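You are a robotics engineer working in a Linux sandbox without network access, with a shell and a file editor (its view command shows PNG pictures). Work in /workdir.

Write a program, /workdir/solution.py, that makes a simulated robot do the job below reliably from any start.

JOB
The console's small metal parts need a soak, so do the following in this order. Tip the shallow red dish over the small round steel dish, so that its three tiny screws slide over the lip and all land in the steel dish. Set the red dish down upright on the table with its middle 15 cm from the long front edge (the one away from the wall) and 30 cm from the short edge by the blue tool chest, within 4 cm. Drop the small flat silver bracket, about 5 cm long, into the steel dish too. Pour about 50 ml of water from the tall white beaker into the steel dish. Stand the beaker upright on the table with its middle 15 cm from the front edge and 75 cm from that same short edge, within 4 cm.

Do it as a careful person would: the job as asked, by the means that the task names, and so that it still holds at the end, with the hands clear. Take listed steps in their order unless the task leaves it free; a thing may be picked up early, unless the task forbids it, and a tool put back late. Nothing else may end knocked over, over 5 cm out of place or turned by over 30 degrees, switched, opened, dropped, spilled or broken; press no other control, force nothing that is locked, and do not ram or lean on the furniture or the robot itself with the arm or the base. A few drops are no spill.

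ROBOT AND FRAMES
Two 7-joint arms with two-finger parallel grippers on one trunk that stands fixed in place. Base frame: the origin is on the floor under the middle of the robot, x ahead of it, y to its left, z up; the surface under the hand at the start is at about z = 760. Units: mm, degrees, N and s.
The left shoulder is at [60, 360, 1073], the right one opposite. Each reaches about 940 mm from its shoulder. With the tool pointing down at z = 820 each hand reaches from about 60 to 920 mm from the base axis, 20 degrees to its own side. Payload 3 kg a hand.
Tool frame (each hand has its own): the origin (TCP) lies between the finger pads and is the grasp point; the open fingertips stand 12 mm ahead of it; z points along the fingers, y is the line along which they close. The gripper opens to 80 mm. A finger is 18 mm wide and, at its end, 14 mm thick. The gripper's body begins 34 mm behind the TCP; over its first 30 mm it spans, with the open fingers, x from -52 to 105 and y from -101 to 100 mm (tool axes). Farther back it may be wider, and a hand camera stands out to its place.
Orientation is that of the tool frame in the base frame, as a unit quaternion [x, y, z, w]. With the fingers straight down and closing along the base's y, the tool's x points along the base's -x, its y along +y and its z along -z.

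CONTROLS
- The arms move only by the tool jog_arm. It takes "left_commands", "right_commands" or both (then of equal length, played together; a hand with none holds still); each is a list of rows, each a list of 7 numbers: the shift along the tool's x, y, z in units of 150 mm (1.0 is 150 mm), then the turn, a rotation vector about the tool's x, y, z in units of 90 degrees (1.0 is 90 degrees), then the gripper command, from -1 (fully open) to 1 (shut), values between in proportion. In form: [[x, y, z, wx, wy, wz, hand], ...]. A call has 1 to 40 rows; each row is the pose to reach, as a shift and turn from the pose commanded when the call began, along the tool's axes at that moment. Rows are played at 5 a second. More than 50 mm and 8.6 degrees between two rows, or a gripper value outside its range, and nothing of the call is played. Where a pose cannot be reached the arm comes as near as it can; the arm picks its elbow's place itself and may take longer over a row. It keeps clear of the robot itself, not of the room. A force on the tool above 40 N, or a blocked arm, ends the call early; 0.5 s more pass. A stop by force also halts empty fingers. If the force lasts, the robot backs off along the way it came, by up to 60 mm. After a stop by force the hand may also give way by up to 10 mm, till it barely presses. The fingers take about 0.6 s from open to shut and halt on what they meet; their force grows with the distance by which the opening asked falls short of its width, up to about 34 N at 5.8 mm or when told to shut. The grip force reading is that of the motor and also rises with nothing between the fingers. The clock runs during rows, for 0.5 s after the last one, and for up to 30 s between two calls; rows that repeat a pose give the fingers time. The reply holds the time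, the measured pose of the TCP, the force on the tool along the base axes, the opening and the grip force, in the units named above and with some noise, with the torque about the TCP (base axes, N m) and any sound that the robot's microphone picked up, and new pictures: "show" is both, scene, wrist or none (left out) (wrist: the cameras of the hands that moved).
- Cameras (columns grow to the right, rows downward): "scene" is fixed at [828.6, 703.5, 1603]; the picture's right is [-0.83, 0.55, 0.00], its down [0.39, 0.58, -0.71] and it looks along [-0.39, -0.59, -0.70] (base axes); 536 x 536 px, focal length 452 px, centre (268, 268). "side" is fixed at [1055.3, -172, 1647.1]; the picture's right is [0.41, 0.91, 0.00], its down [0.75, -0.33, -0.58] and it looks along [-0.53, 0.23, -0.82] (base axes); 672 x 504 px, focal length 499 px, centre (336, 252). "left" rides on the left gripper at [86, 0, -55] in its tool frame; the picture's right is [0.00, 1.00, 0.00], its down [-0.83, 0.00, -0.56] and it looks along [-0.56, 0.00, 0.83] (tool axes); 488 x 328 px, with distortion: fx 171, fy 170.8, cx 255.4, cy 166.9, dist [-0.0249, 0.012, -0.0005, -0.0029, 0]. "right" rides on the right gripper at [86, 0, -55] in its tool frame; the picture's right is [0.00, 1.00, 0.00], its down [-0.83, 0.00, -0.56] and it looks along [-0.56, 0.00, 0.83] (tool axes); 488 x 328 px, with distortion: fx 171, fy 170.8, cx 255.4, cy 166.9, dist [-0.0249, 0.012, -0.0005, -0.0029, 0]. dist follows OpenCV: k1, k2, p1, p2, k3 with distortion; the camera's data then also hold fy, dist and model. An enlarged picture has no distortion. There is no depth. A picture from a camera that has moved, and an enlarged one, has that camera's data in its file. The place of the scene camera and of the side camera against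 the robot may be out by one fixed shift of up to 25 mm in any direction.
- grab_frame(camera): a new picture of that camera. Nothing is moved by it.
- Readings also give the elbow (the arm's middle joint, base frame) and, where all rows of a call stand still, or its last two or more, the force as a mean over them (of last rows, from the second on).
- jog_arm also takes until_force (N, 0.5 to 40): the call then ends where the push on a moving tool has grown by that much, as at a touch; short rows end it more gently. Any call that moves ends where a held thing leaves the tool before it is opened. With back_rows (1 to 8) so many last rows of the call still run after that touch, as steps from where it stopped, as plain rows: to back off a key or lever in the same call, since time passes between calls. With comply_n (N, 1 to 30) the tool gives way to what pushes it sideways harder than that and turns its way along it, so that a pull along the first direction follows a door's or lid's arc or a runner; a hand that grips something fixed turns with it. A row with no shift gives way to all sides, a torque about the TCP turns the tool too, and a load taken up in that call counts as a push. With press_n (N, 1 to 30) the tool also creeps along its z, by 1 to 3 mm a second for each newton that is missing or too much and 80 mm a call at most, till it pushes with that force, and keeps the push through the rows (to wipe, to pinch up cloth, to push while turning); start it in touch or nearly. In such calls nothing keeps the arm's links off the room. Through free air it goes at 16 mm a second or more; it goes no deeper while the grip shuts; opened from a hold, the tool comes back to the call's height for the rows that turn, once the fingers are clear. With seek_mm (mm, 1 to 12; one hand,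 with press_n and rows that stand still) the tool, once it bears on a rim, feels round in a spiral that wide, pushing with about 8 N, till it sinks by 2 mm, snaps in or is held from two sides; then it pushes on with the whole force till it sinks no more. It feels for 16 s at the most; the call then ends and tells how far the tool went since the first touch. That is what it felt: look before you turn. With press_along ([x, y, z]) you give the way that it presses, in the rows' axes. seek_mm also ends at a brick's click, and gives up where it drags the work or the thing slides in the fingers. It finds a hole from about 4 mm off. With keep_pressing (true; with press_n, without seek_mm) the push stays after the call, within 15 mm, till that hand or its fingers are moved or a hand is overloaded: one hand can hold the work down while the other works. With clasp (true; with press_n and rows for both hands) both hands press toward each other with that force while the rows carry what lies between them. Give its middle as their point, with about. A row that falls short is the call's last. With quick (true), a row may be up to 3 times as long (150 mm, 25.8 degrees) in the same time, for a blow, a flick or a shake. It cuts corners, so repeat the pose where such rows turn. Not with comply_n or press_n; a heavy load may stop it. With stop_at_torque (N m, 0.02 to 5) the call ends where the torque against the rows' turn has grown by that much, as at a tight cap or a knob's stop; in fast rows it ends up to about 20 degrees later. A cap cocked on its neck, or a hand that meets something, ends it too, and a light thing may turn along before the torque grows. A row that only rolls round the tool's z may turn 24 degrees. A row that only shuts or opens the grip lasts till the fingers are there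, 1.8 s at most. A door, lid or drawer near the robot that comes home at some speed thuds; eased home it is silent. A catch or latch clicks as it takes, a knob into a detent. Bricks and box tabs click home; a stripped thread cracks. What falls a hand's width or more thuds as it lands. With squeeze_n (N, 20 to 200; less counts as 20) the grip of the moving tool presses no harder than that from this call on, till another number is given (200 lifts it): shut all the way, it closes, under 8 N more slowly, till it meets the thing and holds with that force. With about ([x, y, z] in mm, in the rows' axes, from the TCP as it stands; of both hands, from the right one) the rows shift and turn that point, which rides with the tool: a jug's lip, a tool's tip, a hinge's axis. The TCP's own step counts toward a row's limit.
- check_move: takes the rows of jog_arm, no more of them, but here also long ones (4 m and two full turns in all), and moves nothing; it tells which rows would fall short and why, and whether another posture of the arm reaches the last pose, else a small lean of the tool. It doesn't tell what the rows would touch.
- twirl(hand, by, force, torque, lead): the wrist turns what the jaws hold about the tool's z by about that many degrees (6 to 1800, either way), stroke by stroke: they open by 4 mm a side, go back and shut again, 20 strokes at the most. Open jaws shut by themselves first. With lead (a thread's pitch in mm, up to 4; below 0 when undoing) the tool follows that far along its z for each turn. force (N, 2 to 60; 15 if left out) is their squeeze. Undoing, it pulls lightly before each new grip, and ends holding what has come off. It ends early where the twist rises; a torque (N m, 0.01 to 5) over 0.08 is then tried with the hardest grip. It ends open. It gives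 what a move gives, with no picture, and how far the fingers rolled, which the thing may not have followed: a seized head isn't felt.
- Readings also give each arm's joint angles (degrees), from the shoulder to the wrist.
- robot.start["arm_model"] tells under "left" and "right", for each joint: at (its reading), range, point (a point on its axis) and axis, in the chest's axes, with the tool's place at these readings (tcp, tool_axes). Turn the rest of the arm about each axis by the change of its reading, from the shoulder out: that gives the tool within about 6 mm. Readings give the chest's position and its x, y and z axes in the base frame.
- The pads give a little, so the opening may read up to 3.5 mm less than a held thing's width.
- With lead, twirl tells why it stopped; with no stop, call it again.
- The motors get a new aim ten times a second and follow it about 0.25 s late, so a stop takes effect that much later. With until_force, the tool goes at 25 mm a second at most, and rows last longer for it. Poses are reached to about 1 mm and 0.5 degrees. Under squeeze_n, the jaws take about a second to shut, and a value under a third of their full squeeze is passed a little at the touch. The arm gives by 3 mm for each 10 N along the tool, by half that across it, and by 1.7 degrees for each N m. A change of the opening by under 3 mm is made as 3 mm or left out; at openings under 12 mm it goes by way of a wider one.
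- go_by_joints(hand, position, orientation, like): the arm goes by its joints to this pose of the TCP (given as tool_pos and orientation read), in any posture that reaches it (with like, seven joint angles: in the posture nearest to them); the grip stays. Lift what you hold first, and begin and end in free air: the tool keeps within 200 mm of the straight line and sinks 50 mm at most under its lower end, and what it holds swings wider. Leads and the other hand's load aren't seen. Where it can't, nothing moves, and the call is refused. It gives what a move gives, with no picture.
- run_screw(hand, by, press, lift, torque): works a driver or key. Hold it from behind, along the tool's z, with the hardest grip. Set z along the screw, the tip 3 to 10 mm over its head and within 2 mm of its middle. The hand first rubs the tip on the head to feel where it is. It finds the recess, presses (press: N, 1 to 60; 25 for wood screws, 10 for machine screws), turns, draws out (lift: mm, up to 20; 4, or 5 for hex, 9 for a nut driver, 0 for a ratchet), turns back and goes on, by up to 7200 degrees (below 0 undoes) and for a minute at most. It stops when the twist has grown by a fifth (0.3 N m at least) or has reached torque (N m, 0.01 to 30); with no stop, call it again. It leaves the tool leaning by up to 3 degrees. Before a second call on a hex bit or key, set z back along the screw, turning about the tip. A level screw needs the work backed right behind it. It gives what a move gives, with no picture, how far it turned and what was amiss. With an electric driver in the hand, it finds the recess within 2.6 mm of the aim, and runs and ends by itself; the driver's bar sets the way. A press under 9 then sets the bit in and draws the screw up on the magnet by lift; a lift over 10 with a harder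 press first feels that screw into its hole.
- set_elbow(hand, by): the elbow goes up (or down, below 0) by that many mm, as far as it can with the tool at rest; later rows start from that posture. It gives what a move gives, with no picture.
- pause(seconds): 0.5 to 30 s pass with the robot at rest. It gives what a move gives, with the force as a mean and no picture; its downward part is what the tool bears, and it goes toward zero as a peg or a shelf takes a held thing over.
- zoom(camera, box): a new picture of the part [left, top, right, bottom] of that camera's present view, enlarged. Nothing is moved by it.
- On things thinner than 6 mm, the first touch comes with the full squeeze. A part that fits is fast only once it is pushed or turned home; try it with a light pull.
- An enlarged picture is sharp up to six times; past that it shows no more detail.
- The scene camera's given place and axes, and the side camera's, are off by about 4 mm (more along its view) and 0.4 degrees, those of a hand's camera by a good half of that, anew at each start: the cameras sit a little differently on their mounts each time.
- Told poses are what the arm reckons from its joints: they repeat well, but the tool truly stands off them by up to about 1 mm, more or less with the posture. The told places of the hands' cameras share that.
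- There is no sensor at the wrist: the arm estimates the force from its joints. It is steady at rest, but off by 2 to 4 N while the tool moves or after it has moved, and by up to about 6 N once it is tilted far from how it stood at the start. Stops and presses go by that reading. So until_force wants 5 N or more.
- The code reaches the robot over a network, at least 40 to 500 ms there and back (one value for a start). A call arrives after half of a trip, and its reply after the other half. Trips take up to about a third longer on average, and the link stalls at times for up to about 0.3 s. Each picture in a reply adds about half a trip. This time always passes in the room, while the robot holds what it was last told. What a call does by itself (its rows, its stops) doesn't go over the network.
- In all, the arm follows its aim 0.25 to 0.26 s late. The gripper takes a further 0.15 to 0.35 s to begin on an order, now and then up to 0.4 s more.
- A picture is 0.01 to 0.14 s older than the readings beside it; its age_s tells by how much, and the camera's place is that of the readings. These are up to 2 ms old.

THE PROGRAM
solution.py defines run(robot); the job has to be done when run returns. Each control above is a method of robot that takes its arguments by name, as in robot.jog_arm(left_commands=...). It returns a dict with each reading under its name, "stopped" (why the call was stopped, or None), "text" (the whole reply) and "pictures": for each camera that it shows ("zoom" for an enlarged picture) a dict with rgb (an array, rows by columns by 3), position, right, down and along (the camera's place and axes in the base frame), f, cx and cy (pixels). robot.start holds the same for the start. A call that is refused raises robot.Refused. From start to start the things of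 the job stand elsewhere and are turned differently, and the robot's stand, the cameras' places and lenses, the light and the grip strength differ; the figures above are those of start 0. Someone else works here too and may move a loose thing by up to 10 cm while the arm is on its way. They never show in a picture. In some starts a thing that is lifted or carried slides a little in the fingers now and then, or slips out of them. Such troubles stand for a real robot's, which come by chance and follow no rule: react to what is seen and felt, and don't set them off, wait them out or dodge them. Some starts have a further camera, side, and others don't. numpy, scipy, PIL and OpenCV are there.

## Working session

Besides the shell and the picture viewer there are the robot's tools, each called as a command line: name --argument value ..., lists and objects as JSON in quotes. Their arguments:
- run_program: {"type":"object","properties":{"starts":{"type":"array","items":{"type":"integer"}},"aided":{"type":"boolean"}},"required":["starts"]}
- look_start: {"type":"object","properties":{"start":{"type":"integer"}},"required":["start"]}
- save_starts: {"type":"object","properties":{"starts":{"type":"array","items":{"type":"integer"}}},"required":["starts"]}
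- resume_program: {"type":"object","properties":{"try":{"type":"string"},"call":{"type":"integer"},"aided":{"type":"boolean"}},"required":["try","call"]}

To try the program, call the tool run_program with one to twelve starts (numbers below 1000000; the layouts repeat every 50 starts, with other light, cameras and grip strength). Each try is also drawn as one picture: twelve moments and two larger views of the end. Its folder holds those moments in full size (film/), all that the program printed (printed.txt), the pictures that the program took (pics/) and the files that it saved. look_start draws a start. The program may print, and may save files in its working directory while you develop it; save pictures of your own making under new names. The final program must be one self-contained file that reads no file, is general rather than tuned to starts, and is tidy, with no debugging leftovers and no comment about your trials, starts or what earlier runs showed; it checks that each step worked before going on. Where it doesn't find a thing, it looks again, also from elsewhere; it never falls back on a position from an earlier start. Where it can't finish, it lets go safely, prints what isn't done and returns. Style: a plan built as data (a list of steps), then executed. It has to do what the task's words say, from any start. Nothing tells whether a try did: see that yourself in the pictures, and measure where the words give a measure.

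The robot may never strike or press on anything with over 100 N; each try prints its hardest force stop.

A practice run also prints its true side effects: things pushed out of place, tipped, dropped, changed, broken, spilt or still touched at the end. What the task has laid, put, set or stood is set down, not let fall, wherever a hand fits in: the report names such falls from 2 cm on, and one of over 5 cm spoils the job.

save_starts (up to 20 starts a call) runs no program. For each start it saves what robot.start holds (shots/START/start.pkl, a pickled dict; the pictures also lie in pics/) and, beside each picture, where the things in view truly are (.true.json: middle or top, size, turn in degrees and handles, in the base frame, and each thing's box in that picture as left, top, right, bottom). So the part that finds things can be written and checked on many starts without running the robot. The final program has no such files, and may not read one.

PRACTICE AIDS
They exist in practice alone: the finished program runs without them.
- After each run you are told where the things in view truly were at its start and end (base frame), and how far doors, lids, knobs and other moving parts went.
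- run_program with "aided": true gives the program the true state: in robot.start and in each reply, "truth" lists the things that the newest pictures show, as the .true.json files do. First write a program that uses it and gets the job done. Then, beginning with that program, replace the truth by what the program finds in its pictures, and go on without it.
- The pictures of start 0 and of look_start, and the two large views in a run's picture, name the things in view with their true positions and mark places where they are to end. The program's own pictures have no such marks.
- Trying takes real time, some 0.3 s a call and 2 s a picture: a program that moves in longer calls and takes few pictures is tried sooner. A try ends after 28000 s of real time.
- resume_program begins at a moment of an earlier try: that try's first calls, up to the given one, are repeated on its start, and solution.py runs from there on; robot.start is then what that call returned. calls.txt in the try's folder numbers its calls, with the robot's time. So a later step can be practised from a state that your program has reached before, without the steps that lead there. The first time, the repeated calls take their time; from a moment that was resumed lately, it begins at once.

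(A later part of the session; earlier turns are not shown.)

```bash
cd /workdir && ls && wc -l src/*.py && cat src/c_hand.py
```

```text
cl.py
cm.py
dev
ed.py
fin.sh
jq.py
lg.py
m1.py
m2.py
m3.py
m4.py
mk.sh
mk5.py
mont.py
nt.sh
pics
rl.py
runs
shots
sm.sh
solution.py
src
src_013
src_015
src_017
src_023
src_034
src_041
start0
t1.py
t10.py
t11.py
t12.py
t13.py
t14.py
t15.py
t16.py
t17.py
t18.py
t19.py
t2.py
t20.py
t21.py
t22.py
t3.py
t4.py
t5.py
t6.py
t7.py
t8.py
t9.py
tt.py
v
wet.py
zz.py
  190 src/a_geom.py
  347 src/b_vision.py
  422 src/c_hand.py
  448 src/d_job.py
 1407 total


# ---------------------------------------------------------------- the hands

CAMERA = shift(86, 0, -55)
HAND_BODY = np.vstack([
    box_points((-26, 26), (-101, 101), (-100, -35)),    # gripper
    box_points((-52, -26), (-20, 20), (-100, -35)),     # its connector
    box_points((26, 105), (-22, 22), (-110, -46)),      # camera
    *(around(radius, np.arange(0, 360, 6), z)           # wrist links, to whichever side they stand
      for radius, z in product((50, 70, 90, 110, 130), (-155, -205, -255))),
])
REST_POSTURE = [-15, -27, 0, 136, 0, 71, -100]          # joint angles, with the elbow up


def camera_at(eye, heading, pitch):
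    """The tool pose that puts its camera at eye; with more pitch it looks more steeply down."""
    return shift(*eye) @ turn("z", heading) @ DOWN @ turn("y", pitch) @ inv(CAMERA)


class Hand:
    """One arm with its gripper and camera.

    pose is what the tool was last told and seat the pose of its load in the tool frame.
    slid is how far the load has slid in the fingers, and brown how this camera shows the table.
    """

    def __init__(self, robot, side):
        self.robot, self.side, self.reply = robot, side, robot.start
        self.outward = 1 if side == "left" else -1
        self.shoulder = np.array([60, 360 * self.outward, 1073])
        self.rest = shift(450, 480 * self.outward, 1140) @ turn("z", -85 * self.outward) @ DOWN
        self.pose = self.measured()
        self.aperture = 80.0
        self.camera_offset, self.brown = np.zeros(3), np.zeros(3)
        self.load = self.seat = self.slid = None

    def reading(self, name):
        return self.reply[f"{self.side}_{name}"]

    def measured(self):
        pose = shift(*self.reading("tool_pos"))
        pose[:3, :3] = Rotation.from_quat(self.reading("orientation")).as_matrix()
        return pose

    def hull(self, aperture=None):
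        """Points on the hand and its load in the tool frame."""
        half = (aperture or self.reading("opening")) / 2
        parts = [HAND_BODY, box_points((-9, 9), (-half - 14, half + 14), (-20, 12)),
                 box_points((-10, 10), (-half - 24, half + 24), (-35, -20))]
        if self.load:
            parts.append(moved(self.seat, self.load.outline()))
        return np.vstack(parts)

    def strain(self, pose):
        """By how many mm the pose stretches or folds the arm beyond what is easy."""
        x, y, z = moved(inv(pose), self.shoulder)
        stretch = np.hypot(np.hypot(x, y) - 88, z + 207)
        wrist = moved(pose, (0, 0, -207)) - self.shoulder
        return np.inf if stretch > 725 else max(stretch - 670, 340 - norm(wrist[:2]), 0)

    def wrist_bend(self, pose):
        """About the angle between forearm and tool; a nearly straight wrist locks up."""
        x, y, z = moved(pose, (0, 0, -207)) - self.shoulder
        out = np.hypot(x, y) - 60
        slope = np.arccos(min(np.hypot(out, z) / 720, 1)) - np.arctan2(z, out) + 0.1
        forearm = around(np.cos(slope), np.degrees(np.arctan2(y, x)), -np.sin(slope))
        return np.degrees(np.arccos(np.clip(forearm @ pose[:3, 2], -1, 1)))

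    def commands(self, way):
        rows, last = [], np.zeros(3)
        for pose in way:
            short = rotation_between(self.pose, pose)
            long = short * (1 - 360 / max(norm(short), 1e-9))
            last = short if norm(short - last) <= norm(long - last) else long
            offset = moved(inv(self.pose), pose[:3, 3])
            rows.append(np.r_[offset / 150, last / 90, 1 - self.aperture / 40].tolist())
        return {f"{self.side}_commands": rows}

    def first_miss(self, way):
        """The index of the first pose of the way that the arm falls short of, or None."""
        try:
            text = self.robot.check_move(**self.commands(way))["text"]
        except self.robot.Refused:
            return 0
        if "every row is in reach" in text:
            return None
        return min(map(int, re.findall(r"rows? (\d+)", text)), default=1) - 1

    def play(self, rows, **options):
        """Go through the poses at five a second; returns why the arm stopped early, or None."""
        for first in range(0, len(rows), 40):
            part = rows[first:first + 40]
            self.reply = self.robot.jog_arm(**self.commands(part), **options)
            distance, angle = apart(part[-1], self.measured())
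            on_track = not self.reply["stopped"] and distance < 4 and angle < 1.5
            if not on_track and not self.reply["stopped"]: note("OFFTRACK", distance, angle)
            self.pose = blend(part[-1], self.measured(), 0.3 if on_track else 1)
            if self.reply["stopped"]:
                break
        if self.load and self.reading("opening") < 0.8:
            raise Setback(f"the {self.load.name} left the fingers")
        return self.reply["stopped"]

    def pace(self):
        """The mm and degrees per row at which the hand travels."""
        return (24, 7) if self.load else (40, 8)

    def move(self, *poses, step=40.0, swing=8.0):
        stopped = self.play(stepped(self.pose, poses, step, swing))
        if stopped or apart(self.pose, poses[-1])[0] > 8:
            raise Setback(stopped or f"the {self.side} hand was held back")

    def feel(self, pose):
        """Move gently until something is touched; returns how far the pose is then still away."""
        for force in (6, 8):
            self.play(stepped(self.pose, [pose], 4, 2), until_force=force)
            if apart(self.pose, pose)[0] < 4:
                break
        return apart(self.pose, pose)[0]

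    def grip(self, aperture):
        """Set the fingers; returns their opening."""
        self.aperture = aperture
        if self.play([self.pose] * 3):
            self.play([raised(self.pose, 1)] * 3)
        return self.reading("opening")

    def twisted(self):
        """Whether the upper arm has rolled far round, as it may bit by bit."""
        return abs(self.reading("joint angles")[2]) > 60

    def raise_elbow(self):
        with suppress(self.robot.Refused):
            self.reply = self.robot.set_elbow(hand=self.side, by=300)
            self.pose = self.measured()

    def swing_to_rest(self):
        """Go by the joints, which undoes any twist of the arm."""
        self.reply = self.robot.go_by_joints(
            hand=self.side, position=self.rest[:3, 3].tolist(), like=REST_POSTURE,
            orientation=Rotation.from_matrix(self.rest[:3, :3]).as_quat().tolist())
        self.pose = self.measured()

    def open_wide(self):
        if self.aperture < 80:
            self.grip(80)

    def view_of(self, picture):
        view = View(picture, self.measured(), self.reading("opening"), self.brown)
        return view.corrected(self.camera_offset)

    def look(self):
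        return self.view_of(self.robot.grab_frame(camera=self.side)["pictures"][self.side])

    def learn_brown(self):
        """Take what mostly shows under the hand as the table top."""
        view = self.look()
        below = view.read("tone", Patch.about(self.pose, 130, 5.0).points(TABLE_Z))
        self.brown = view.brown + np.nanmedian(below, axis=(0, 1))

    def zoom(self, view, pose, reach=52):
        """An enlarged view of what lies round the pose in this camera's present view."""
        where = view.pixels(moved(pose, around(reach, np.arange(0, 360, 30))))
        low = np.clip(where.min(axis=0) - 8, 0, view.size - 30)
        high = np.clip(where.max(axis=0) + 8, low + 30, view.size)
        reply = self.robot.zoom(camera=self.side, box=np.r_[low, high].astype(int).tolist())
        return self.view_of(reply["pictures"]["zoom"])

    def follow_slide(self):
        """Move the seat with a vessel that has slid along the pads."""
        out = -self.seat[:3, 2] * (1, 0, 1)
        out /= norm(out)
        slide = rim_slide(self.look(), self.load, self.seat, out)
        if slide > 4:
            self.seat = shift(*out * slide) @ self.seat
            self.slid += slide
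        note("seat", slide, "SLID" * int(slide > 4), error(self.load, self.measured() @ self.seat), self.reading("opening"))


# ---------------------------------------------------------------- the bench

Option = namedtuple("Option", "cost way choice", defaults=[None])

# Ways to hold a camera over a thing: cost, pitch, and how far it stands back.
STEEP = ((0, 18, 0), (10, 35, 10), (40, 5, 40), (140, -5, 140), (260, -15, 260))
ASLANT = ((0, -5, 140), (20, 25, 140), (120, -15, 260))
OVER_RIM = ((0, 0, 85), (15, 15, 85), (30, 30, 85))


def spot(thing):
    return spot_vessel if isinstance(thing, Vessel) else spot_plate


class Bench:
    """What is known of the table and the things on it, and the hands' ways among them."""

    def __init__(self, robot):
        self.hands = {side: Hand(robot, side) for side in ("right", "left")}
        self.patch = Patch(*WORKSPACE, 5.0)
        self.relief = np.full((self.patch.x.size, self.patch.y.size), 200.0)
        self.table = None
        self.things = [STEEL_DISH, BEAKER, RED_DISH, BRACKET]
        self.places = {}
        self.failed_poses = []
        self.surveys = 0
        self.screws = self.parts = self.water = None

    def other(self, hand):
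        return next(other for other in self.hands.values() if other is not hand)

    def on_table(self, points, margin=55):
        return (moved(inv(self.table), points)[..., :2] > margin).all(axis=-1)

    def footprint(self, thing, extra):
        local = moved(inv(self.places[thing]), self.patch.points(TABLE_Z))
        x, y, _ = np.moveaxis(abs(local), -1, 0)
        if isinstance(thing, Vessel):
            return np.hypot(x, y) < thing.radius + extra
        return (x < thing.length / 2 + extra) & (y < thing.width / 2 + extra)

    def heights(self, leave_out=None):
        things = self.places.keys() - {leave_out}
        tops = (self.footprint(one, 1) * (self.places[one][2, 3] - TABLE_Z) for one in things)
        return np.max([self.relief, *tops], axis=0)

    def cover(self, margin):
        """The heights above which a point keeps about so far from everything."""
        disc = np.hypot(*self.patch.offsets(margin)) <= margin + 1
        return TABLE_Z + max(0.6 * margin, 6) + ndimage.grey_dilation(self.heights(), footprint=disc)

    def lift_needed(self, cover, hull, pose):
        """By how much the pose has to rise for the hull to be above the cover."""
        points = moved(pose, hull)
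        return (cover[self.patch.cells(points)] - points[:, 2]).max()

    def room(self, leave_out=None):
        """For cubic cells over the table, the distance from what stands on it; negative inside."""
        cell = self.patch.cell
        solid = self.heights(leave_out)[..., None] > np.arange(cell / 2, 250, cell)
        outside, inside = (ndimage.distance_transform_edt(part) for part in (~solid, solid))
        return cell * np.where(solid, 0.5 - inside, outside - 0.5)

    def clearance(self, room, hull, poses):
        points = np.vstack([moved(pose, hull) for pose in poses])
        first = self.patch.x[0, 0], self.patch.y[0, 0], TABLE_Z + self.patch.cell / 2
        cells = (points - first).T / self.patch.cell
        return ndimage.map_coordinates(room, cells, order=1, mode="nearest").min()

    def awkwardness(self, hand, room, hull, poses):
        """A cost that grows as the poses crowd the clutter, strain the arm or have failed before."""
        clearance = self.clearance(room, hull, poses)
        crowding = 5 * np.exp(-clearance / 8) if clearance > -7 else np.inf
        failures = sum(max(apart(poses[-1], failed)) < 25 for failed in self.failed_poses)
        strain = max(map(hand.strain, poses)) / 30 + apart(poses[0], DOWN)[1] / 90
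        return crowding + strain + 3 * failures ** 2

    def routes(self, hand, goal, near_cover, cover):
        """Ways to the goal, best first, that rise where the covers ask for it.

        An empty hand stays high and a load stays low. near_cover holds close to the two ends.
        """
        start, hull = hand.pose, hand.hull()
        level = (min if hand.load else max)(start[2, 3], goal[2, 3])
        ends = at_height(start, level), at_height(goal, level)
        across = np.cross((0, 0, 1), goal[:3, 3] - start[:3, 3]) / max(gap(start, goal), 1)
        spins = (0, 180) if apart(start, goal)[1] > 80 else (0,)
        shares = (0.1, 0.5, 0.9) if hand.load else (0.5,)
        found = []
        for aside, ahead, turned, spin in product((0, 70, -70, 140, -140), shares, shares, spins):
            via = shift(*aside * across) @ blend(*ends, ahead)
            via[:3, :3] = (turn("z", spin) @ blend(*ends, turned))[:3, :3]
            track = stepped(ends[0], [ends[0], via, ends[1]], *hand.pace())
            lifts = [self.lift_needed(near_cover if min(gap(pose, end) for end in ends) < 50 else cover,
                                      hull, pose) for pose in track]
            lifts = ndimage.maximum_filter1d(np.maximum(lifts, 0), 3)
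            cost = lifts.max() + lifts.sum() / 10 + 2 * len(track) + abs(aside) / 10
            cost += apart(via, DOWN)[1] / 10 + hand.strain(via)
            if hand.load and not self.on_table((via @ hand.seat)[:3, 3]):
                cost += 200
            found.append(Option(cost, [*map(raised, track, lifts), goal]))
        return [option.way for option in sorted(found, key=attrgetter("cost"))]

    def approach(self, hand, options):
        """Go to the first pose of the cheapest option whose way is in reach; returns its choice."""
        covers = [self.cover(margin) for margin in ((0, 15) if hand.load else (25, 25))]
        feasible = [option for option in options if np.isfinite(option.cost)]
        for option in sorted(feasible, key=attrgetter("cost"))[:60]:
            for route in self.routes(hand, option.way[0], *covers)[:4]:
                samples = route[::-1 - len(route) // 24][::-1]
                miss = hand.first_miss(samples + option.way[1:])
                if miss is None:
                    if any(o.cost < option.cost for o in feasible): note("  rank", sum(o.cost < option.cost for o in feasible), option.cost, min(o.cost for o in feasible))
                    if hand.load: note("  route", [int(p[2, 3] - route[-1][2, 3]) for p in route])
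                    step, swing = hand.pace()
                    hand.move(*route, step=1.2 * step, swing=1.05 * swing)
                    return option.choice
                if miss >= len(samples):
                    break
        note("  no way", hand.side, len(feasible))
        raise OutOfReach(f"the {hand.side} hand finds no clear way within its reach")

    def withdraw(self, hand):
        """Take an empty hand to its rest, from where it overlooks the middle of the table."""
        if apart(hand.pose, hand.rest)[0] > 10:
            try:
                self.approach(hand, [Option(0, [hand.rest])])
            except OutOfReach:    # a joint is at its end
                hand.play(stepped(hand.pose, [at_height(hand.pose, hand.rest[2, 3])], *hand.pace()))
                hand.swing_to_rest()
            hand.open_wide()
            if abs(np.subtract(hand.reading("joint angles"), REST_POSTURE)).max() > 40:
                note("untwist", hand.side, hand.reading("joint angles"))
                with suppress(hand.robot.Refused):
                    hand.swing_to_rest()

    def send(self, hand, options_for):
        """Approach with an empty hand or, if it can't, with the other: that hand and its choice."""
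        self.withdraw(self.other(hand))
        if hand.twisted():
            self.withdraw(hand)
        try:
            return hand, self.approach(hand, options_for(hand))
        except OutOfReach:
            self.withdraw(hand)
            hand = self.other(hand)
            return hand, self.approach(hand, options_for(hand))

    def allowed(self, thing, patch):
        """The cells where the thing may be: on the table and not where another vessel is."""
        free = self.on_table(patch.points(TABLE_Z), 10)
        for other in self.places.keys() - {thing}:
            if isinstance(other, Vessel):
                free &= patch.distances(self.places[other]) > other.radius
        return free

    def unobstructed(self, view, looker):
        """The view without the loads and the other hand."""
        view.blank_out(moved(self.other(looker).pose, HAND_BODY[HAND_BODY[:, 2] > -120]))
        for hand in self.hands.values():
            if hand.load:
                view.blank_out(moved(hand.pose @ hand.seat, hand.load.outline() * 1.05))
        return view

    def sight(self, hand, thing, reach=25):
        """Look, without moving, within reach of the thing's last place: the close view, or None."""
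        wide = self.unobstructed(hand.look(), hand)
        last = self.places[thing]
        if last[2, 3] > TABLE_Z + thing.height + 1:    # it lies on something else
            close = self.unobstructed(hand.zoom(wide, last), hand)
            pose, score = fit_rim(close, thing, last, may_tilt=True)
            note("perched", hand.side, score, error(thing, pose))
            if score > 0.5:
                self.places[thing] = pose
                return close
        patch = Patch.about(last, reach + 70, 2.0)
        allowed = self.allowed(thing, patch) & (patch.distances(last) < reach)
        score, pose = spot(thing)([wide], patch, allowed, thing)
        if score < 0.05:
            note("sight", hand.side, thing.name, score, "NONE")
            return None
        close = self.unobstructed(hand.zoom(wide, pose), hand)
        if isinstance(thing, Vessel):
            fitted, score = fit_rim(close, thing, pose)
            middle = fitted[:3, 3]
            scale = (pose[2, 3] - close.eye[2]) / (middle[2] - close.eye[2])
            pose = shift(*close.eye + scale * (middle - close.eye))
            found = score > 0.5 and abs(pose[2, 3] - middle[2]) < 20
        else:
            patch = Patch.about(pose, 55, 0.5)
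            score, pose = spot_plate([close], patch, patch.distances(pose) < 14, thing, fine=True)
            if apart(pose, last)[1] > 90:
                pose = pose @ turn("z", 180)
            found = score > 0.3
        note("sight", hand.side, thing.name, score, middle[2] - pose[2, 3] if isinstance(thing, Vessel) else "", pose[:2, 3], error(thing, pose), "" if found else "NONE")
        if not found:
            return None
        self.places[thing] = pose
        return close

    def confirm(self, hand, thing):
        """Make sure with either camera that the thing has stayed put; returns where it shows."""
        place = self.places[thing]
        for looker in (hand, self.other(hand)):
            if self.sight(looker, thing):
                shown, self.places[thing] = self.places[thing], place
                if max(apart(shown, place)) < 13:
                    return shown
        raise Setback(f"the {thing.name} is no longer at its place")

    def lookouts(self, thing, height, stances, hand, headings=range(-90, 91, 30)):
        """Poses that look at the thing from that height, or higher where clutter is in the way."""
        place, cover, hull = self.places[thing][:3, 3], self.cover(25), hand.hull(80)
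        for heading, (cost, pitch, back) in product(headings, stances):
            pose = camera_at(place + around(-back, heading, height), heading, pitch)
            pose = raised(pose, max(self.lift_needed(cover, hull, pose), 0))
            yield Option(cost + hand.strain(pose) + apart(hand.pose, pose)[1] / 5, [pose], heading)

    def inspect(self, hand, thing):
        """The close view of the thing from above; failing that, from higher up and from aside."""
        for height, stances in ((230, STEEP), (360, STEEP), (260, ASLANT)):
            hand, _ = self.send(hand, partial(self.lookouts, thing, height, stances))
            view = self.sight(hand, thing) or self.sight(hand, thing, reach=0.6 * height)
            if view:
                return view
        raise Missing(f"the {thing.name} is not to be seen")

    def find_fallen(self, hand, dish):
        """Look from two sides for a dish that has fallen and may lie on something, or aslant."""
        last, views = self.places[dish], []
        for headings in ((-90, -60), (30, 60, 90)):
            hand, _ = self.send(hand, partial(self.lookouts, dish, 220, OVER_RIM, headings=headings))
            hand.open_wide()
            views.append(hand.zoom(hand.look(), last, reach=130))
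        patch = Patch.about(last, 140, 2.5)
        allowed, leans = self.allowed(dish, patch), range(-30, 31, 10)
        grounds = (raised(last @ turn("xy", lean) @ inv(last), rise)
                   for rise, *lean in product(range(-24, 61, 6), leans, leans) if norm(lean) < 37)
        _, pose = max((spot_vessel(views, patch, allowed, dish, ground) for ground in grounds),
                      key=itemgetter(0))
        note("fallen", _, pose[:3, 3] - last[:3, 3], error(dish, pose))
        self.places[dish] = pose if pose[2, 3] > last[2, 3] + 6.5 else standing(pose, dish)
```

```bash
cd /workdir && cat src/d_job.py
```

```text
# ---------------------------------------------------------------- taking hold and letting go

Grasp = namedtuple("Grasp", "cost tool seat aperture")


def rim_grasps(vessel):
    """Pinches of the wall, with the tool's pose in the vessel's frame.

    In the seat, x points to the lip that is poured over, opposite the fingers. A shallow
    vessel is approached more steeply than its wall stands, to keep the hand off the table.
    """
    for heading, side, pitch in product(range(-150, 151, 15), (1, -1), (0, -10, -20, 12, 25)):
        depth = 22 - 0.35 * abs(pitch) if vessel.deep else -1 - 0.1 * abs(pitch)
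        pinch = shift(0, side * (vessel.outer(max(depth, 0)) - 1.4), -depth)
        seated, *steeper = (pinch @ turn("x", side * (less - vessel.flare)) @ DOWN @ turn("y", pitch)
                            for less in (0, 4, 10))
        seat = inv(seated) @ turn("z", -90 * side)
        for cost, tool in enumerate([seated] if vessel.deep else steeper):
            cost = 0.8 * cost + abs(pitch) / (15 if vessel.deep or pitch > 0 else 3)
            yield Grasp(cost, turn("z", heading) @ tool, seat, 30 if vessel.deep else 18)


def plate_grasps(plate):
    """Grips of both upright ends, or across one of them, with the fingertips near the table."""
    holds = [(heading, 0, plate.length) for heading in (90, 270)]
    holds += [(heading, end * (plate.length / 2 - 4), plate.width)
              for heading, end in product((0, 180), (1, -1))]
    for (heading, along, width), skew, pitch, roll in product(
            holds, (0, 14, -14), (0, 20, -20, 35, -35), (0, 5, -5)):
        tool = (shift(along, 0, 0) @ turn("z", heading + skew) @ turn("x", roll) @ DOWN
                @ turn("y", pitch) @ shift(0, 0, -12))
        tips = moved(tool, list(product((-9, 9), (-width / 2 - 20, width / 2 + 20), (12,))))
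        tool = raised(tool, 1.3 - plate.height - tips[:, 2].min())
        cost = abs(along) / 30 + abs(skew) / 12 + abs(pitch) / 20 + abs(roll) * width / 60
        yield Grasp(cost, tool, inv(tool), width + 18)


def hover(bench, hand, thing):
    """Go above the thing, turned for the best grasp within reach: the hand and that grasp."""
    room = bench.room(thing)

    def options(hand):
        for grasp in (rim_grasps if isinstance(thing, Vessel) else plate_grasps)(thing):
            pose = bench.places[thing] @ grasp.tool
            near, hull = pose @ shift(0, 0, -30), hand.hull(grasp.aperture)
            cost = grasp.cost
            if isinstance(thing, Vessel):    # to which side the lip had better face
                cost += (pose @ grasp.seat)[1, 0] * hand.outward * (1 if thing.deep else -2)
            if moved(pose, HAND_BODY)[:, 2].min() > TABLE_Z + 10:
                cost += bench.awkwardness(hand, room, hull, [near, pose])
                yield Option(cost, [raised(near, 55), near, pose], grasp)

    hand, grasp = bench.send(hand, options)
    note("grasp", hand.side, bench.clearance(room, hand.hull(grasp.aperture), [bench.places[thing] @ grasp.tool]), grasp.aperture, Rotation.from_matrix((hand.pose @ DOWN)[:3, :3]).as_euler("ZXY", degrees=True))
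    return hand, grasp


def pick_up(bench, hand, thing):
    """Take hold of the thing and lift it off the table; returns the hand that has it."""
    hand, grasp = hover(bench, hand, thing)
    hand.grip(grasp.aperture)
    bench.failed_poses.append(bench.places[thing] @ grasp.tool)
    for short in (26 - grasp.tool[2, 3], 0):
        shown = bench.confirm(hand, thing)
        target = (shown if isinstance(thing, Vessel) else bench.places[thing]) @ grasp.tool
        if hand.feel(target @ shift(0, 0, -short)) > 4:
            raise Setback(f"the hand met something on its way down to the {thing.name}")
    bite = 3.5 * thing.shallow
    if bite:    # nearly shut, the leaning fingers have room to go deeper
        hand.grip(7)
        hand.feel(target @ shift(0, 0, bite))
        note("bite", hand.reading("opening"), hand.pose[:3, 3], hand.reading("force"))
    if hand.grip(0) < 1:
        raise Setback(f"the fingers missed the {thing.name}")
    note("shut", hand.reading("opening"), hand.pose[:3, 3], hand.reading("force"), hand.reading("joint angles"))
    bench.failed_poses.pop()
    del bench.places[thing]
    hand.load, hand.seat, hand.slid = thing, raised(grasp.seat, -bite), 0
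    hand.move(raised(hand.pose, 12), step=4)
    if isinstance(thing, Vessel):
        hand.follow_slide()
    return hand


def let_go(hand):
    """Open the fingers a little and draw them back."""
    hand.load = None
    hand.aperture = min(hand.reading("opening") + 12, 80)
    hand.play([raised(hand.pose, 1.5)] * 4)
    hand.move(hand.pose @ shift(0, 0, -50), step=12)


def put_down(bench, hand, aim, leeway):
    """Stand the load on free table within leeway of the aim, and let go of it."""
    thing, room, hull, options = hand.load, bench.room(), hand.hull(), []
    offsets = around(leeway * np.array([[0.3], [0.6], [1]]), np.arange(0, 360, 45)).reshape(-1, 3)
    for offset, heading in product([np.zeros(3), *offsets], range(0, 360, 15)):
        place = standing(shift(*offset) @ aim, thing) @ turn("z", heading)
        pose = place @ inv(hand.seat)
        if bench.on_table(place[:3, 3]):
            cost = 3 * norm(offset) / leeway + apart(hand.pose, pose)[1] / 60
            cost += bench.awkwardness(hand, room, hull, [pose])
            options.append(Option(cost, [raised(pose, 12), pose]))
    bench.approach(hand, options)
    if isinstance(thing, Vessel):
        hand.follow_slide()
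    bottom = moved(hand.pose @ hand.seat, (0, 0, -thing.height))
    short = hand.feel(raised(hand.pose, TABLE_Z - bottom[2] - 1))
    note("down", short, hand.reading("force"))
    if short > 20:
        raise Setback(f"the {thing.name} met something above the table")
    bench.places[thing] = standing(hand.pose @ hand.seat, thing)
    let_go(hand)


def let_fall(bench, hand, dish):
    """Let go of the load as low over the middle of a dish as the fingers can open."""
    room, options = bench.room(), []
    for heading in range(0, 360, 15):
        tool = turn("z", heading) @ shift(-inv(hand.seat)[0, 3] / 2, 0, 0) @ inv(hand.seat)
        pose = bench.places[dish] @ tool
        cost = apart(hand.pose, pose)[1] / 60 + bench.awkwardness(hand, room, HAND_BODY, [pose])
        options.append(Option(cost, [raised(pose, 22), pose], tool))
    tool = bench.approach(hand, options)
    bench.confirm(hand, dish)
    fingers_fit = hand.reading("opening") < 25
    hand.feel(raised(bench.places[dish] @ tool, -4 if fingers_fit else 13))
    bench.places[hand.load] = standing(hand.pose @ hand.seat, hand.load)
    let_go(hand)


def free_hands(bench):
    """Put down what the hands still hold, and draw them back."""
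    for hand in bench.hands.values():
        thing, hand.load = hand.load, None
        fallen = thing and hand.grip(0) <= 0.8
        if fallen:
            bench.places[thing] = standing(hand.pose @ hand.seat, thing)
        elif thing:
            hand.load = thing
            held = hand.pose @ hand.seat
            level = shift(*held[:3, 3]) @ turn("z", np.degrees(np.arctan2(-held[0, 1], held[1, 1])))
            cover, hull = bench.cover(10), hand.hull()
            way = stepped(hand.pose, [hand.pose, level @ inv(hand.seat)], 10, 5)
            hand.move(*(raised(pose, max(bench.lift_needed(cover, hull, pose), 0) + 5)
                        for pose in way), step=20)
            put_down(bench, hand, held, leeway=200)
        if hand.pose[2, 3] < TABLE_Z + 180:
            let_go(hand)
        if fallen and thing.shallow:
            bench.find_fallen(hand, thing)


# ---------------------------------------------------------------- tilting a vessel

def pouring_tilts(vessel, present, due):
    """The tilts, five a second, that pour the millilitres due out of those present.

    A trickle would run back along the wall. So the vessel is tilted as if for more,
    and righted while the stream is still full.
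    """
    onset, peak = vessel.brim_tilt(present), vessel.brim_tilt(present - 1.45 * due - 20)
    return np.interp(range(13), (0, 3, 6, 10, 12), (onset - 8, onset - 3, peak, peak, onset - 8))


def tilting_way(bench, hand, over, tilts, cover):
    """Tool poses that tilt the load from beside a dish over it, each as low as the cover allows.

    over is the dish's pose, with x the way that the lip faces.
    """
    hull, way = hand.hull(), []
    short = 5 if hand.load.deep else 12    # the lip stays so far short of the dish's middle
    for tilt in tilts:
        beside = ramp(tilt, 40, 0)
        lip = over @ shift(-short - (68 - short) * beside, 0, 0) @ turn("y", tilt)
        pose = lip @ shift(-hand.load.radius, 0, 0) @ inv(hand.seat)
        way.append(raised(pose, bench.lift_needed(cover, hull, pose) + 6 * beside))
    return way


def tilt_over(bench, hand, into, tilts):
    """Take the load through the tilts over a dish; at the first of them nothing leaves it yet."""
    cover, room, options = bench.cover(10), bench.room(), []
    for heading in range(-180, 180, 15):
        over = bench.places[into] @ turn("z", heading)
        way = tilting_way(bench, hand, over, np.linspace(0, max(tilts) + 3, 10), cover)
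        height = np.mean([(pose @ hand.seat)[2, 3] for pose in way])
        hides_dish = hand.load.deep and (inv(over) @ bench.other(hand).pose)[0, 3] < -100
        backhanded = hand.load.shallow and over[1, 0] * hand.outward < 0.3
        off_table = not bench.on_table((way[0] @ hand.seat)[:3, 3])
        cost = height / 4 + apart(hand.pose, way[0])[1] / 10
        cost += 30 * (hides_dish or backhanded or off_table)
        cost += 30 * ramp(min(map(hand.wrist_bend, way)), 36, 10) ** 2
        cost += bench.awkwardness(hand, room, HAND_BODY, way)
        options.append(Option(cost, way, (heading, way)))
    heading, plan = bench.approach(hand, options)
    if hand.twisted():
        hand.raise_elbow()
        heading, plan = bench.approach(hand, options)
    note("heading", heading)

    def go_through(angles):
        over = bench.places[into] @ turn("z", heading)
        way = tilting_way(bench, hand, over, angles, bench.cover(10))
        if hand.first_miss(way) is not None:
            bench.failed_poses.append(plan[-1])
            raise OutOfReach(f"the {hand.side} wrist cannot make the turn")
        hand.move(*way, step=25)

    def check_hold():
        hand.follow_slide()
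        if hand.slid > (14 if hand.load.deep else 7):
            raise Setback(f"the {hand.load.name} is sliding out of the fingers")

    check_hold()
    go_through(np.linspace(0, tilts[0], 14))
    check_hold()
    bench.confirm(hand, into)
    go_through(tilts)
    note("tilted", tilts[0], max(tilts), hand.pose[:3, 3], hand.reading("joint angles"))
    hand.follow_slide()
    go_through(np.linspace(tilts[-1], 0, 14))


# ---------------------------------------------------------------- measuring

def gauge(bench, hand, vessel):
    """The millilitres in a standing vessel, once two slanting looks into it agree."""
    headings, found = set(range(-90, 91, 30)), []
    lookouts = partial(bench.lookouts, vessel, 135, OVER_RIM, headings=headings)
    for _ in range(5):
        hand, heading = bench.send(hand, lookouts)
        headings.remove(heading)
        hand.open_wide()
        view = bench.sight(hand, vessel)
        if view is None:
            bench.inspect(hand, vessel)
            continue
        pose, _ = fit_rim(view, vessel, bench.places[vessel])
        level = water_level(view, vessel, pose)
        note("level", level, level and vessel.volume(level))
        if level is not None:
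            alike = [other for other in found if abs(other - level) < 0.6]
            if alike:
                return vessel.volume(np.mean([level, *alike]))
            found.append(level)
    raise Setback(f"the water in the {vessel.name} cannot be made out")


def parts_in(bench, hand, dish):
    """The area that small parts cover on the dish's floor."""
    view = bench.inspect(hand, dish)
    note("AREA", dish.name, parts_area(view, dish, bench.places[dish]))
    return parts_area(view, dish, bench.places[dish])


def calibrate(bench, hand, vessel):
    """Learn how far the hand's camera sits off its told place, from turned looks at a rim."""
    bench.withdraw(bench.other(hand))
    terms, misses = [], []
    for heading in np.array([-80, -25, 30]) * hand.outward:
        bench.approach(hand, bench.lookouts(vessel, 230, STEEP, hand, heading + np.array([0, 15, -15])))
        view = bench.sight(hand, vessel)
        if view is None:
            raise Missing(f"the {vessel.name} is not to be seen")
        pose, _ = fit_rim(view, vessel, bench.places[vessel])
        terms += list(np.c_[view.tool[:3, :3], -np.eye(3, 2)])
        misses += list((0, 0, TABLE_Z + vessel.height) - pose[:3, 3])
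    solution = np.linalg.lstsq(terms, misses, rcond=None)[0]
    note("CAL", hand.side, solution[:3], abs(terms @ solution - misses).max())
    if abs(terms @ solution - misses).max() > 3:
        raise Setback(f"the {vessel.name} has moved")
    hand.camera_offset = hand.camera_offset + solution[:3]


# ---------------------------------------------------------------- the steps

def survey(bench):
    """Find the table, the things on it and the heights of the clutter, each time from new places."""
    nudge = (0, 40, -40, 70)[bench.surveys % 4]
    bench.surveys += 1
    overviews, sweeps = [], {}
    for hand in bench.hands.values():
        for index in range(3):
            eye = 410 + nudge / 2, (130 + 160 * index + nudge) * hand.outward, 1260
            bench.approach(hand, [Option(0, [camera_at(eye, 0, 20)])])
            if index == 0:
                hand.open_wide()
                hand.learn_brown()
                note("brown", hand.side, hand.brown * 100)
            overviews.append(hand.look())
    if bench.table is None:
        bench.table = find_table(overviews)
    note("table", bench.table[:2, 3], bench.table[1, 0], error("table", bench.table))
    for side, stations in (("left", range(670, 1111, 110)), ("right", range(610, 169, -110))):
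        hand = bench.hands[side]
        sweeps[hand] = []
        for station in stations:
            poses = [camera_at(moved(bench.table, (depth, station + nudge, 420)), 0, 12)
                     for depth in range(280, 99, -20)]
            bench.approach(hand, [Option(hand.strain(pose) + rank, [pose])
                                  for rank, pose in enumerate(poses)])
            sweeps[hand].append(hand.look())
    views, patch, bench.places = sum(sweeps.values(), overviews), Patch(*WORKSPACE, 2.5), {}
    for thing in bench.things:
        _, bench.places[thing] = spot(thing)(views, patch, bench.allowed(thing, patch), thing)
        note("survey", thing.name, bench.places[thing][:2, 3], error(thing, bench.places[thing]))
    explained = np.max([bench.footprint(one, 14) * (one.height + 40) for one in bench.things], axis=0)
    for hand in bench.hands.values():
        calibrate(bench, hand, min(STEEL_DISH, BEAKER, key=lambda vessel: abs(
            norm(bench.places[vessel][:2, 3] - hand.shoulder[:2]) - 450)))
    relief = measure_relief([[view.corrected(hand.camera_offset) for view in views]
                             for hand, views in sweeps.items()], bench.patch)
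    bench.relief = relief * (relief > explained) * bench.on_table(bench.patch.points(TABLE_Z), 10)
    stash("relief", bench.relief)


def tip(bench, side, source, into, rest):
    """Tip a dish out over another, stand it at rest, and look into both."""
    hand = bench.hands[side]
    bench.inspect(hand, into)
    contents = parts_in(bench, hand, source)
    bench.screws = bench.screws or contents
    if contents > 30:
        hand = pick_up(bench, hand, source)
        tilt_over(bench, hand, into, [*range(56, 105, 3), 104, 104, *range(104, 55, -8)])
        put_down(bench, hand, bench.table @ shift(*rest, 0), leeway=16)
        if parts_in(bench, hand, source) > 30:
            raise Setback(f"the {source.name} is not empty")
    bench.parts = parts_in(bench, hand, into)
    if bench.parts <= 0.6 * bench.screws:
        print(f"Not done in full: some of the screws do not show in the {into.name}.")


def set_down(bench, side, thing, where):
    """See that the thing stands at its place on the table, and move it there if it does not."""
    hand, goal = bench.hands[side], bench.table @ shift(*where, 0)
    bench.inspect(hand, thing)
    if gap(bench.places[thing], goal) > 22:
        hand = pick_up(bench, hand, thing)
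        put_down(bench, hand, goal, leeway=16)
        bench.inspect(hand, thing)
        if gap(bench.places[thing], goal) > 22:
            raise Setback(f"the {thing.name} is off its place")


def drop(bench, side, thing, into):
    """Let a small part go inside a dish, and see that it lies there."""
    def landed():
        return parts_in(bench, hand, into) > bench.parts + 250

    hand = bench.hands[side]
    if not landed():
        bench.inspect(hand, thing)
        hand = pick_up(bench, hand, thing)
        let_fall(bench, hand, into)
        if not landed():
            raise Setback(f"the {thing.name} is not in the {into.name}")
    bench.things.remove(thing)
    del bench.places[thing]


def pour(bench, side, source, into, millilitres, rest):
    """Pour over the lip, stand the vessel at rest, and read how much has left it."""
    hand = bench.hands[side]
    bench.inspect(hand, into)
    present = gauge(bench, hand, source)
    bench.water = bench.water or present
    remainder = bench.water - millilitres
    if present > remainder + 9:
        hand = pick_up(bench, hand, source)
        tilt_over(bench, hand, into, pouring_tilts(source, present, present - remainder))
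        put_down(bench, hand, bench.table @ shift(*rest, 0), leeway=16)
        present = gauge(bench, hand, source)
    note("POURED", bench.water - present, bench.water)
    if present > remainder + 9:
        raise Setback(f"only {bench.water - present:.0f} ml are poured")
    if present < remainder - 12:
        print(f"Not done as asked: {bench.water - present:.0f} ml have left the {source.name}.")


def clear_hands(bench):
    for hand in bench.hands.values():
        bench.withdraw(hand)


ATTEMPTS = 8
RED_DISH_PLACE, BEAKER_PLACE = (150, 300), (150, 750)    # from the front edge and the short edge

PLAN = [
    ("look over the table", survey, {}),
    ("tip the screws into the steel dish", tip,
     {"side": "right", "source": RED_DISH, "into": STEEL_DISH, "rest": RED_DISH_PLACE}),
    ("set the red dish down", set_down,
     {"side": "right", "thing": RED_DISH, "where": RED_DISH_PLACE}),
    ("drop the bracket into the steel dish", drop,
     {"side": "right", "thing": BRACKET, "into": STEEL_DISH}),
    ("pour 50 ml into the steel dish", pour,
     {"side": "left", "source": BEAKER, "into": STEEL_DISH, "millilitres": 50, "rest": BEAKER_PLACE}),
    ("stand the beaker on the table", set_down,
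     {"side": "left", "thing": BEAKER, "where": BEAKER_PLACE}),
    ("see that the red dish is still in place", set_down,
     {"side": "right", "thing": RED_DISH, "where": RED_DISH_PLACE}),
    ("take the hands away", clear_hands, {}),
]


def carry_out(robot, bench, words, step, arguments):
    """Do a step, starting it afresh with free hands after a setback; returns whether it is done."""
    note("==", words)
    trouble = None
    for _ in range(ATTEMPTS):
        try:
            if trouble:
                free_hands(bench)
            if isinstance(trouble, Missing) and step is not survey:
                clear_hands(bench)
                survey(bench)
            step(bench, **arguments)
            return True
        except (Setback, robot.Refused) as setback:
            trouble = setback
            note("SETBACK", setback)
            print(f"Could not {words} yet: {setback}"[:150])
    return False


def give_up(robot, bench):
    """Leave whatever is held on the table, or else on what is under it, and clear the hands."""
    with suppress(Setback, robot.Refused):
        free_hands(bench)
    for hand in bench.hands.values():
        with suppress(Setback, robot.Refused):
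            if hand.load:
                hand.feel(at_height(hand.pose, TABLE_Z))
                let_go(hand)
            bench.withdraw(hand)


def run(robot):
    bench = Bench(robot)
    for index, entry in enumerate(PLAN):
        if not carry_out(robot, bench, *entry):
            give_up(robot, bench)
            print("Not done: " + "; ".join(words for words, _, _ in PLAN[index:]) + ".")
            return
```

```bash
cd /workdir && cat dev/x7.py; cat dev/wrap.py; cat mk.sh fin.sh sm.sh nt.sh ed.py
```

```text
def _nscr():
    tr=next(r['truth'] for n,k,r in _LOG[::-1] if n=='zoom')
    return sum(t['name']=='case screw' for t in tr)
def _cycles(bench):
    h=bench.hands['right']; bench.inspect(h,RED_DISH); home=bench.places[RED_DISH]
    for c,off in enumerate([(-85,48),(-30,15),(-45,25),(-125,70),(-140,75),(-80,0),(-55,30),(-115,50),(-20,10),(-200,60)]):
        for a in range(3):
            try:
                ar=parts_in(bench,h,RED_DISH); t=dict(_TRUTH['screw dish'])
                hh=pick_up(bench,h,RED_DISH)
                note('CYC',c,a,t['centre'][2],t.get('tilt'),int(ar),hh.side,hh.reading('opening'),error(RED_DISH,hh.measured()@hh.seat)); break
            except Setback as e:
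                note('SETBACK',c,a,_TRUTH['screw dish']['centre'][2],_TRUTH['screw dish'].get('tilt'),e); free_hands(bench)
        else: return
        try:
            bench.approach(hh,[Option(0,[shift(*off,36)@home@turn('z',-80)@inv(hh.seat)])])
            hh.load=None; hh.grip(14); hh.move(raised(hh.pose,25),step=10); hh.load=RED_DISH
        except Setback as e: note('SETBACK carry',e); hh.load=RED_DISH
        free_hands(bench); bench.failed_poses=[]
PLAN[1:7]=[('cycles',_cycles,{})]
ATTEMPTS=1


# ---- development wrapper
import pickle, traceback
np.set_printoptions(precision=1, suppress=True, linewidth=200)
_LOG, _NOTES, _STASH, _TRUTH = [], [], {}, {}
_NAMES = {RED_DISH: 'screw dish', STEEL_DISH: 'steel rinse dish', BEAKER: 'water beaker', BRACKET: 'drive bracket', 'table': 'work table'}
def note(*a):
    t = next((r['time_s'] for n, k, r in _LOG[::-1] if 'time_s' in r), 0)
    _NOTES.append('[%d %.0fs] ' % (len(_LOG) - 1, t) + ' '.join('%.2f' % v if isinstance(v, (float, np.floating)) else str(v) for v in a))
def stash(k, v): _STASH[k] = v
def error(thing, pose):
    t = _TRUTH.get(_NAMES[thing])
    if not t: return ''
    if thing == 'table': return 'err %s' % (pose[:2, 3] - (np.array(t['centre'][:2]) - [520, 870]))
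    o = 'err %s' % (moved(pose, (0, 0, -thing.height / 2)) - t['centre'])
    if thing is BRACKET: o += ' %.0f deg' % ((np.degrees(np.arctan2(pose[1, 0], pose[0, 0])) - t['yaw'] + 90) % 180 - 90)
    return o + ' tilt %.0f/%s' % (tilt_of(pose), t.get('tilt'))
class _Rec:
    def __init__(s, r):
        s.r = r; s.start = r.start; s.Refused = r.Refused; s.add('start', {}, r.start)
    def add(s, n, kw, rep):
        _LOG.append((n, kw, rep)); _TRUTH.update({t['name']: t for t in rep.get('truth') or []})
        if rep.get('stopped'): note('STOP', rep['stopped'][:110])
        for l in rep.get('text', '').split('\n'):
            if 'sound' in l or 'heard' in l: note('SOUND', l)
    def __getattr__(s, n):
        def f(**kw):
            try: rep = getattr(s.r, n)(**kw)
            except s.Refused as e:
                _LOG.append((n, kw, {'text': 'refused ' + str(e)})); note('REFUSED', n, e); raise
            s.add(n, kw, rep); return rep
        return f
_run = run
def run(robot):
    try: _run(_Rec(robot))
    except Exception:
        note(traceback.format_exc()); print(traceback.format_exc()[-400:])
    pickle.dump((_LOG, _STASH), open('log.pkl', 'wb')); open('notes.txt', 'w').write('\n'.join(_NOTES) + '\n')
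#!/bin/bash
cd /workdir; cat src/*.py dev/wrap.py "$@" > solution.py; python -c "import solution"
#!/bin/bash
# final build: src without the debug lines
cd /workdir; cat src/*.py | grep -Pv '^\s*(if .*: )?(note|stash)\(' | python -c "
import sys,re
print(re.sub(r'\n{4,}','\n\n\n',sys.stdin.read()).rstrip())" > solution.py; python -c "import solution"; grep -n "note(\|stash(\|error(" solution.py; wc solution.py; awk 'length>104' solution.py | head; python -m pyflakes solution.py 2>&1 | head
#!/bin/bash
# one-line digest per try
for d in $(ls -d /workdir/runs/$(printf %03d $1)_start* | sort -t t -k3 -n); do echo -n "${d##*start}: "; grep -h "untwist\|SLID\|SETBACK\|POURED\|grasp \|heading\|AREA\|no way\|rank\|OFFTRACK\|SOUND\|REFUSED\|NONE\|Error\|passed its" $d/notes.txt | sed 's/^\[\([0-9]*\) [0-9]*s\] SETBACK/SB@\1/; s/^\[[0-9]* [0-9]*s\] //; s/\([0-9]\)\.[0-9]*/\1/g; s/  */ /g; s/\[ /[/g; s/ \]/]/g; s/ dish//; s/AREA steel /A/; s/AREA red /R/; s/sight left steel 0 NONE/./; s/untwist \(.\).*/U\1/; s/heading /h/; s/grasp right/gR/; s/grasp left/gL/; s/the //g' | cut -c1-60 | tr '\n' ';'; echo; done
#!/bin/bash
# nt.sh run start from to
sed -n "/$3/,/${4:-zzzz}/p" /workdir/runs/$(printf %03d $1)_start$2/notes.txt | sed 's/ tilt 0\/0//; s/  */ /g; s/\[ /[/g; s/ \]/]/g; s/sight //; s/ dish//' | cut -c1-120
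def sub(f,a,b):
    f='/workdir/src/'+{'a':'a_geom','b':'b_vision','c':'c_hand','d':'d_job'}[f]+'.py'
    s=open(f).read(); assert s.count(a)==1,(f,s.count(a),a); open(f,'w').write(s.replace(a,b))
```

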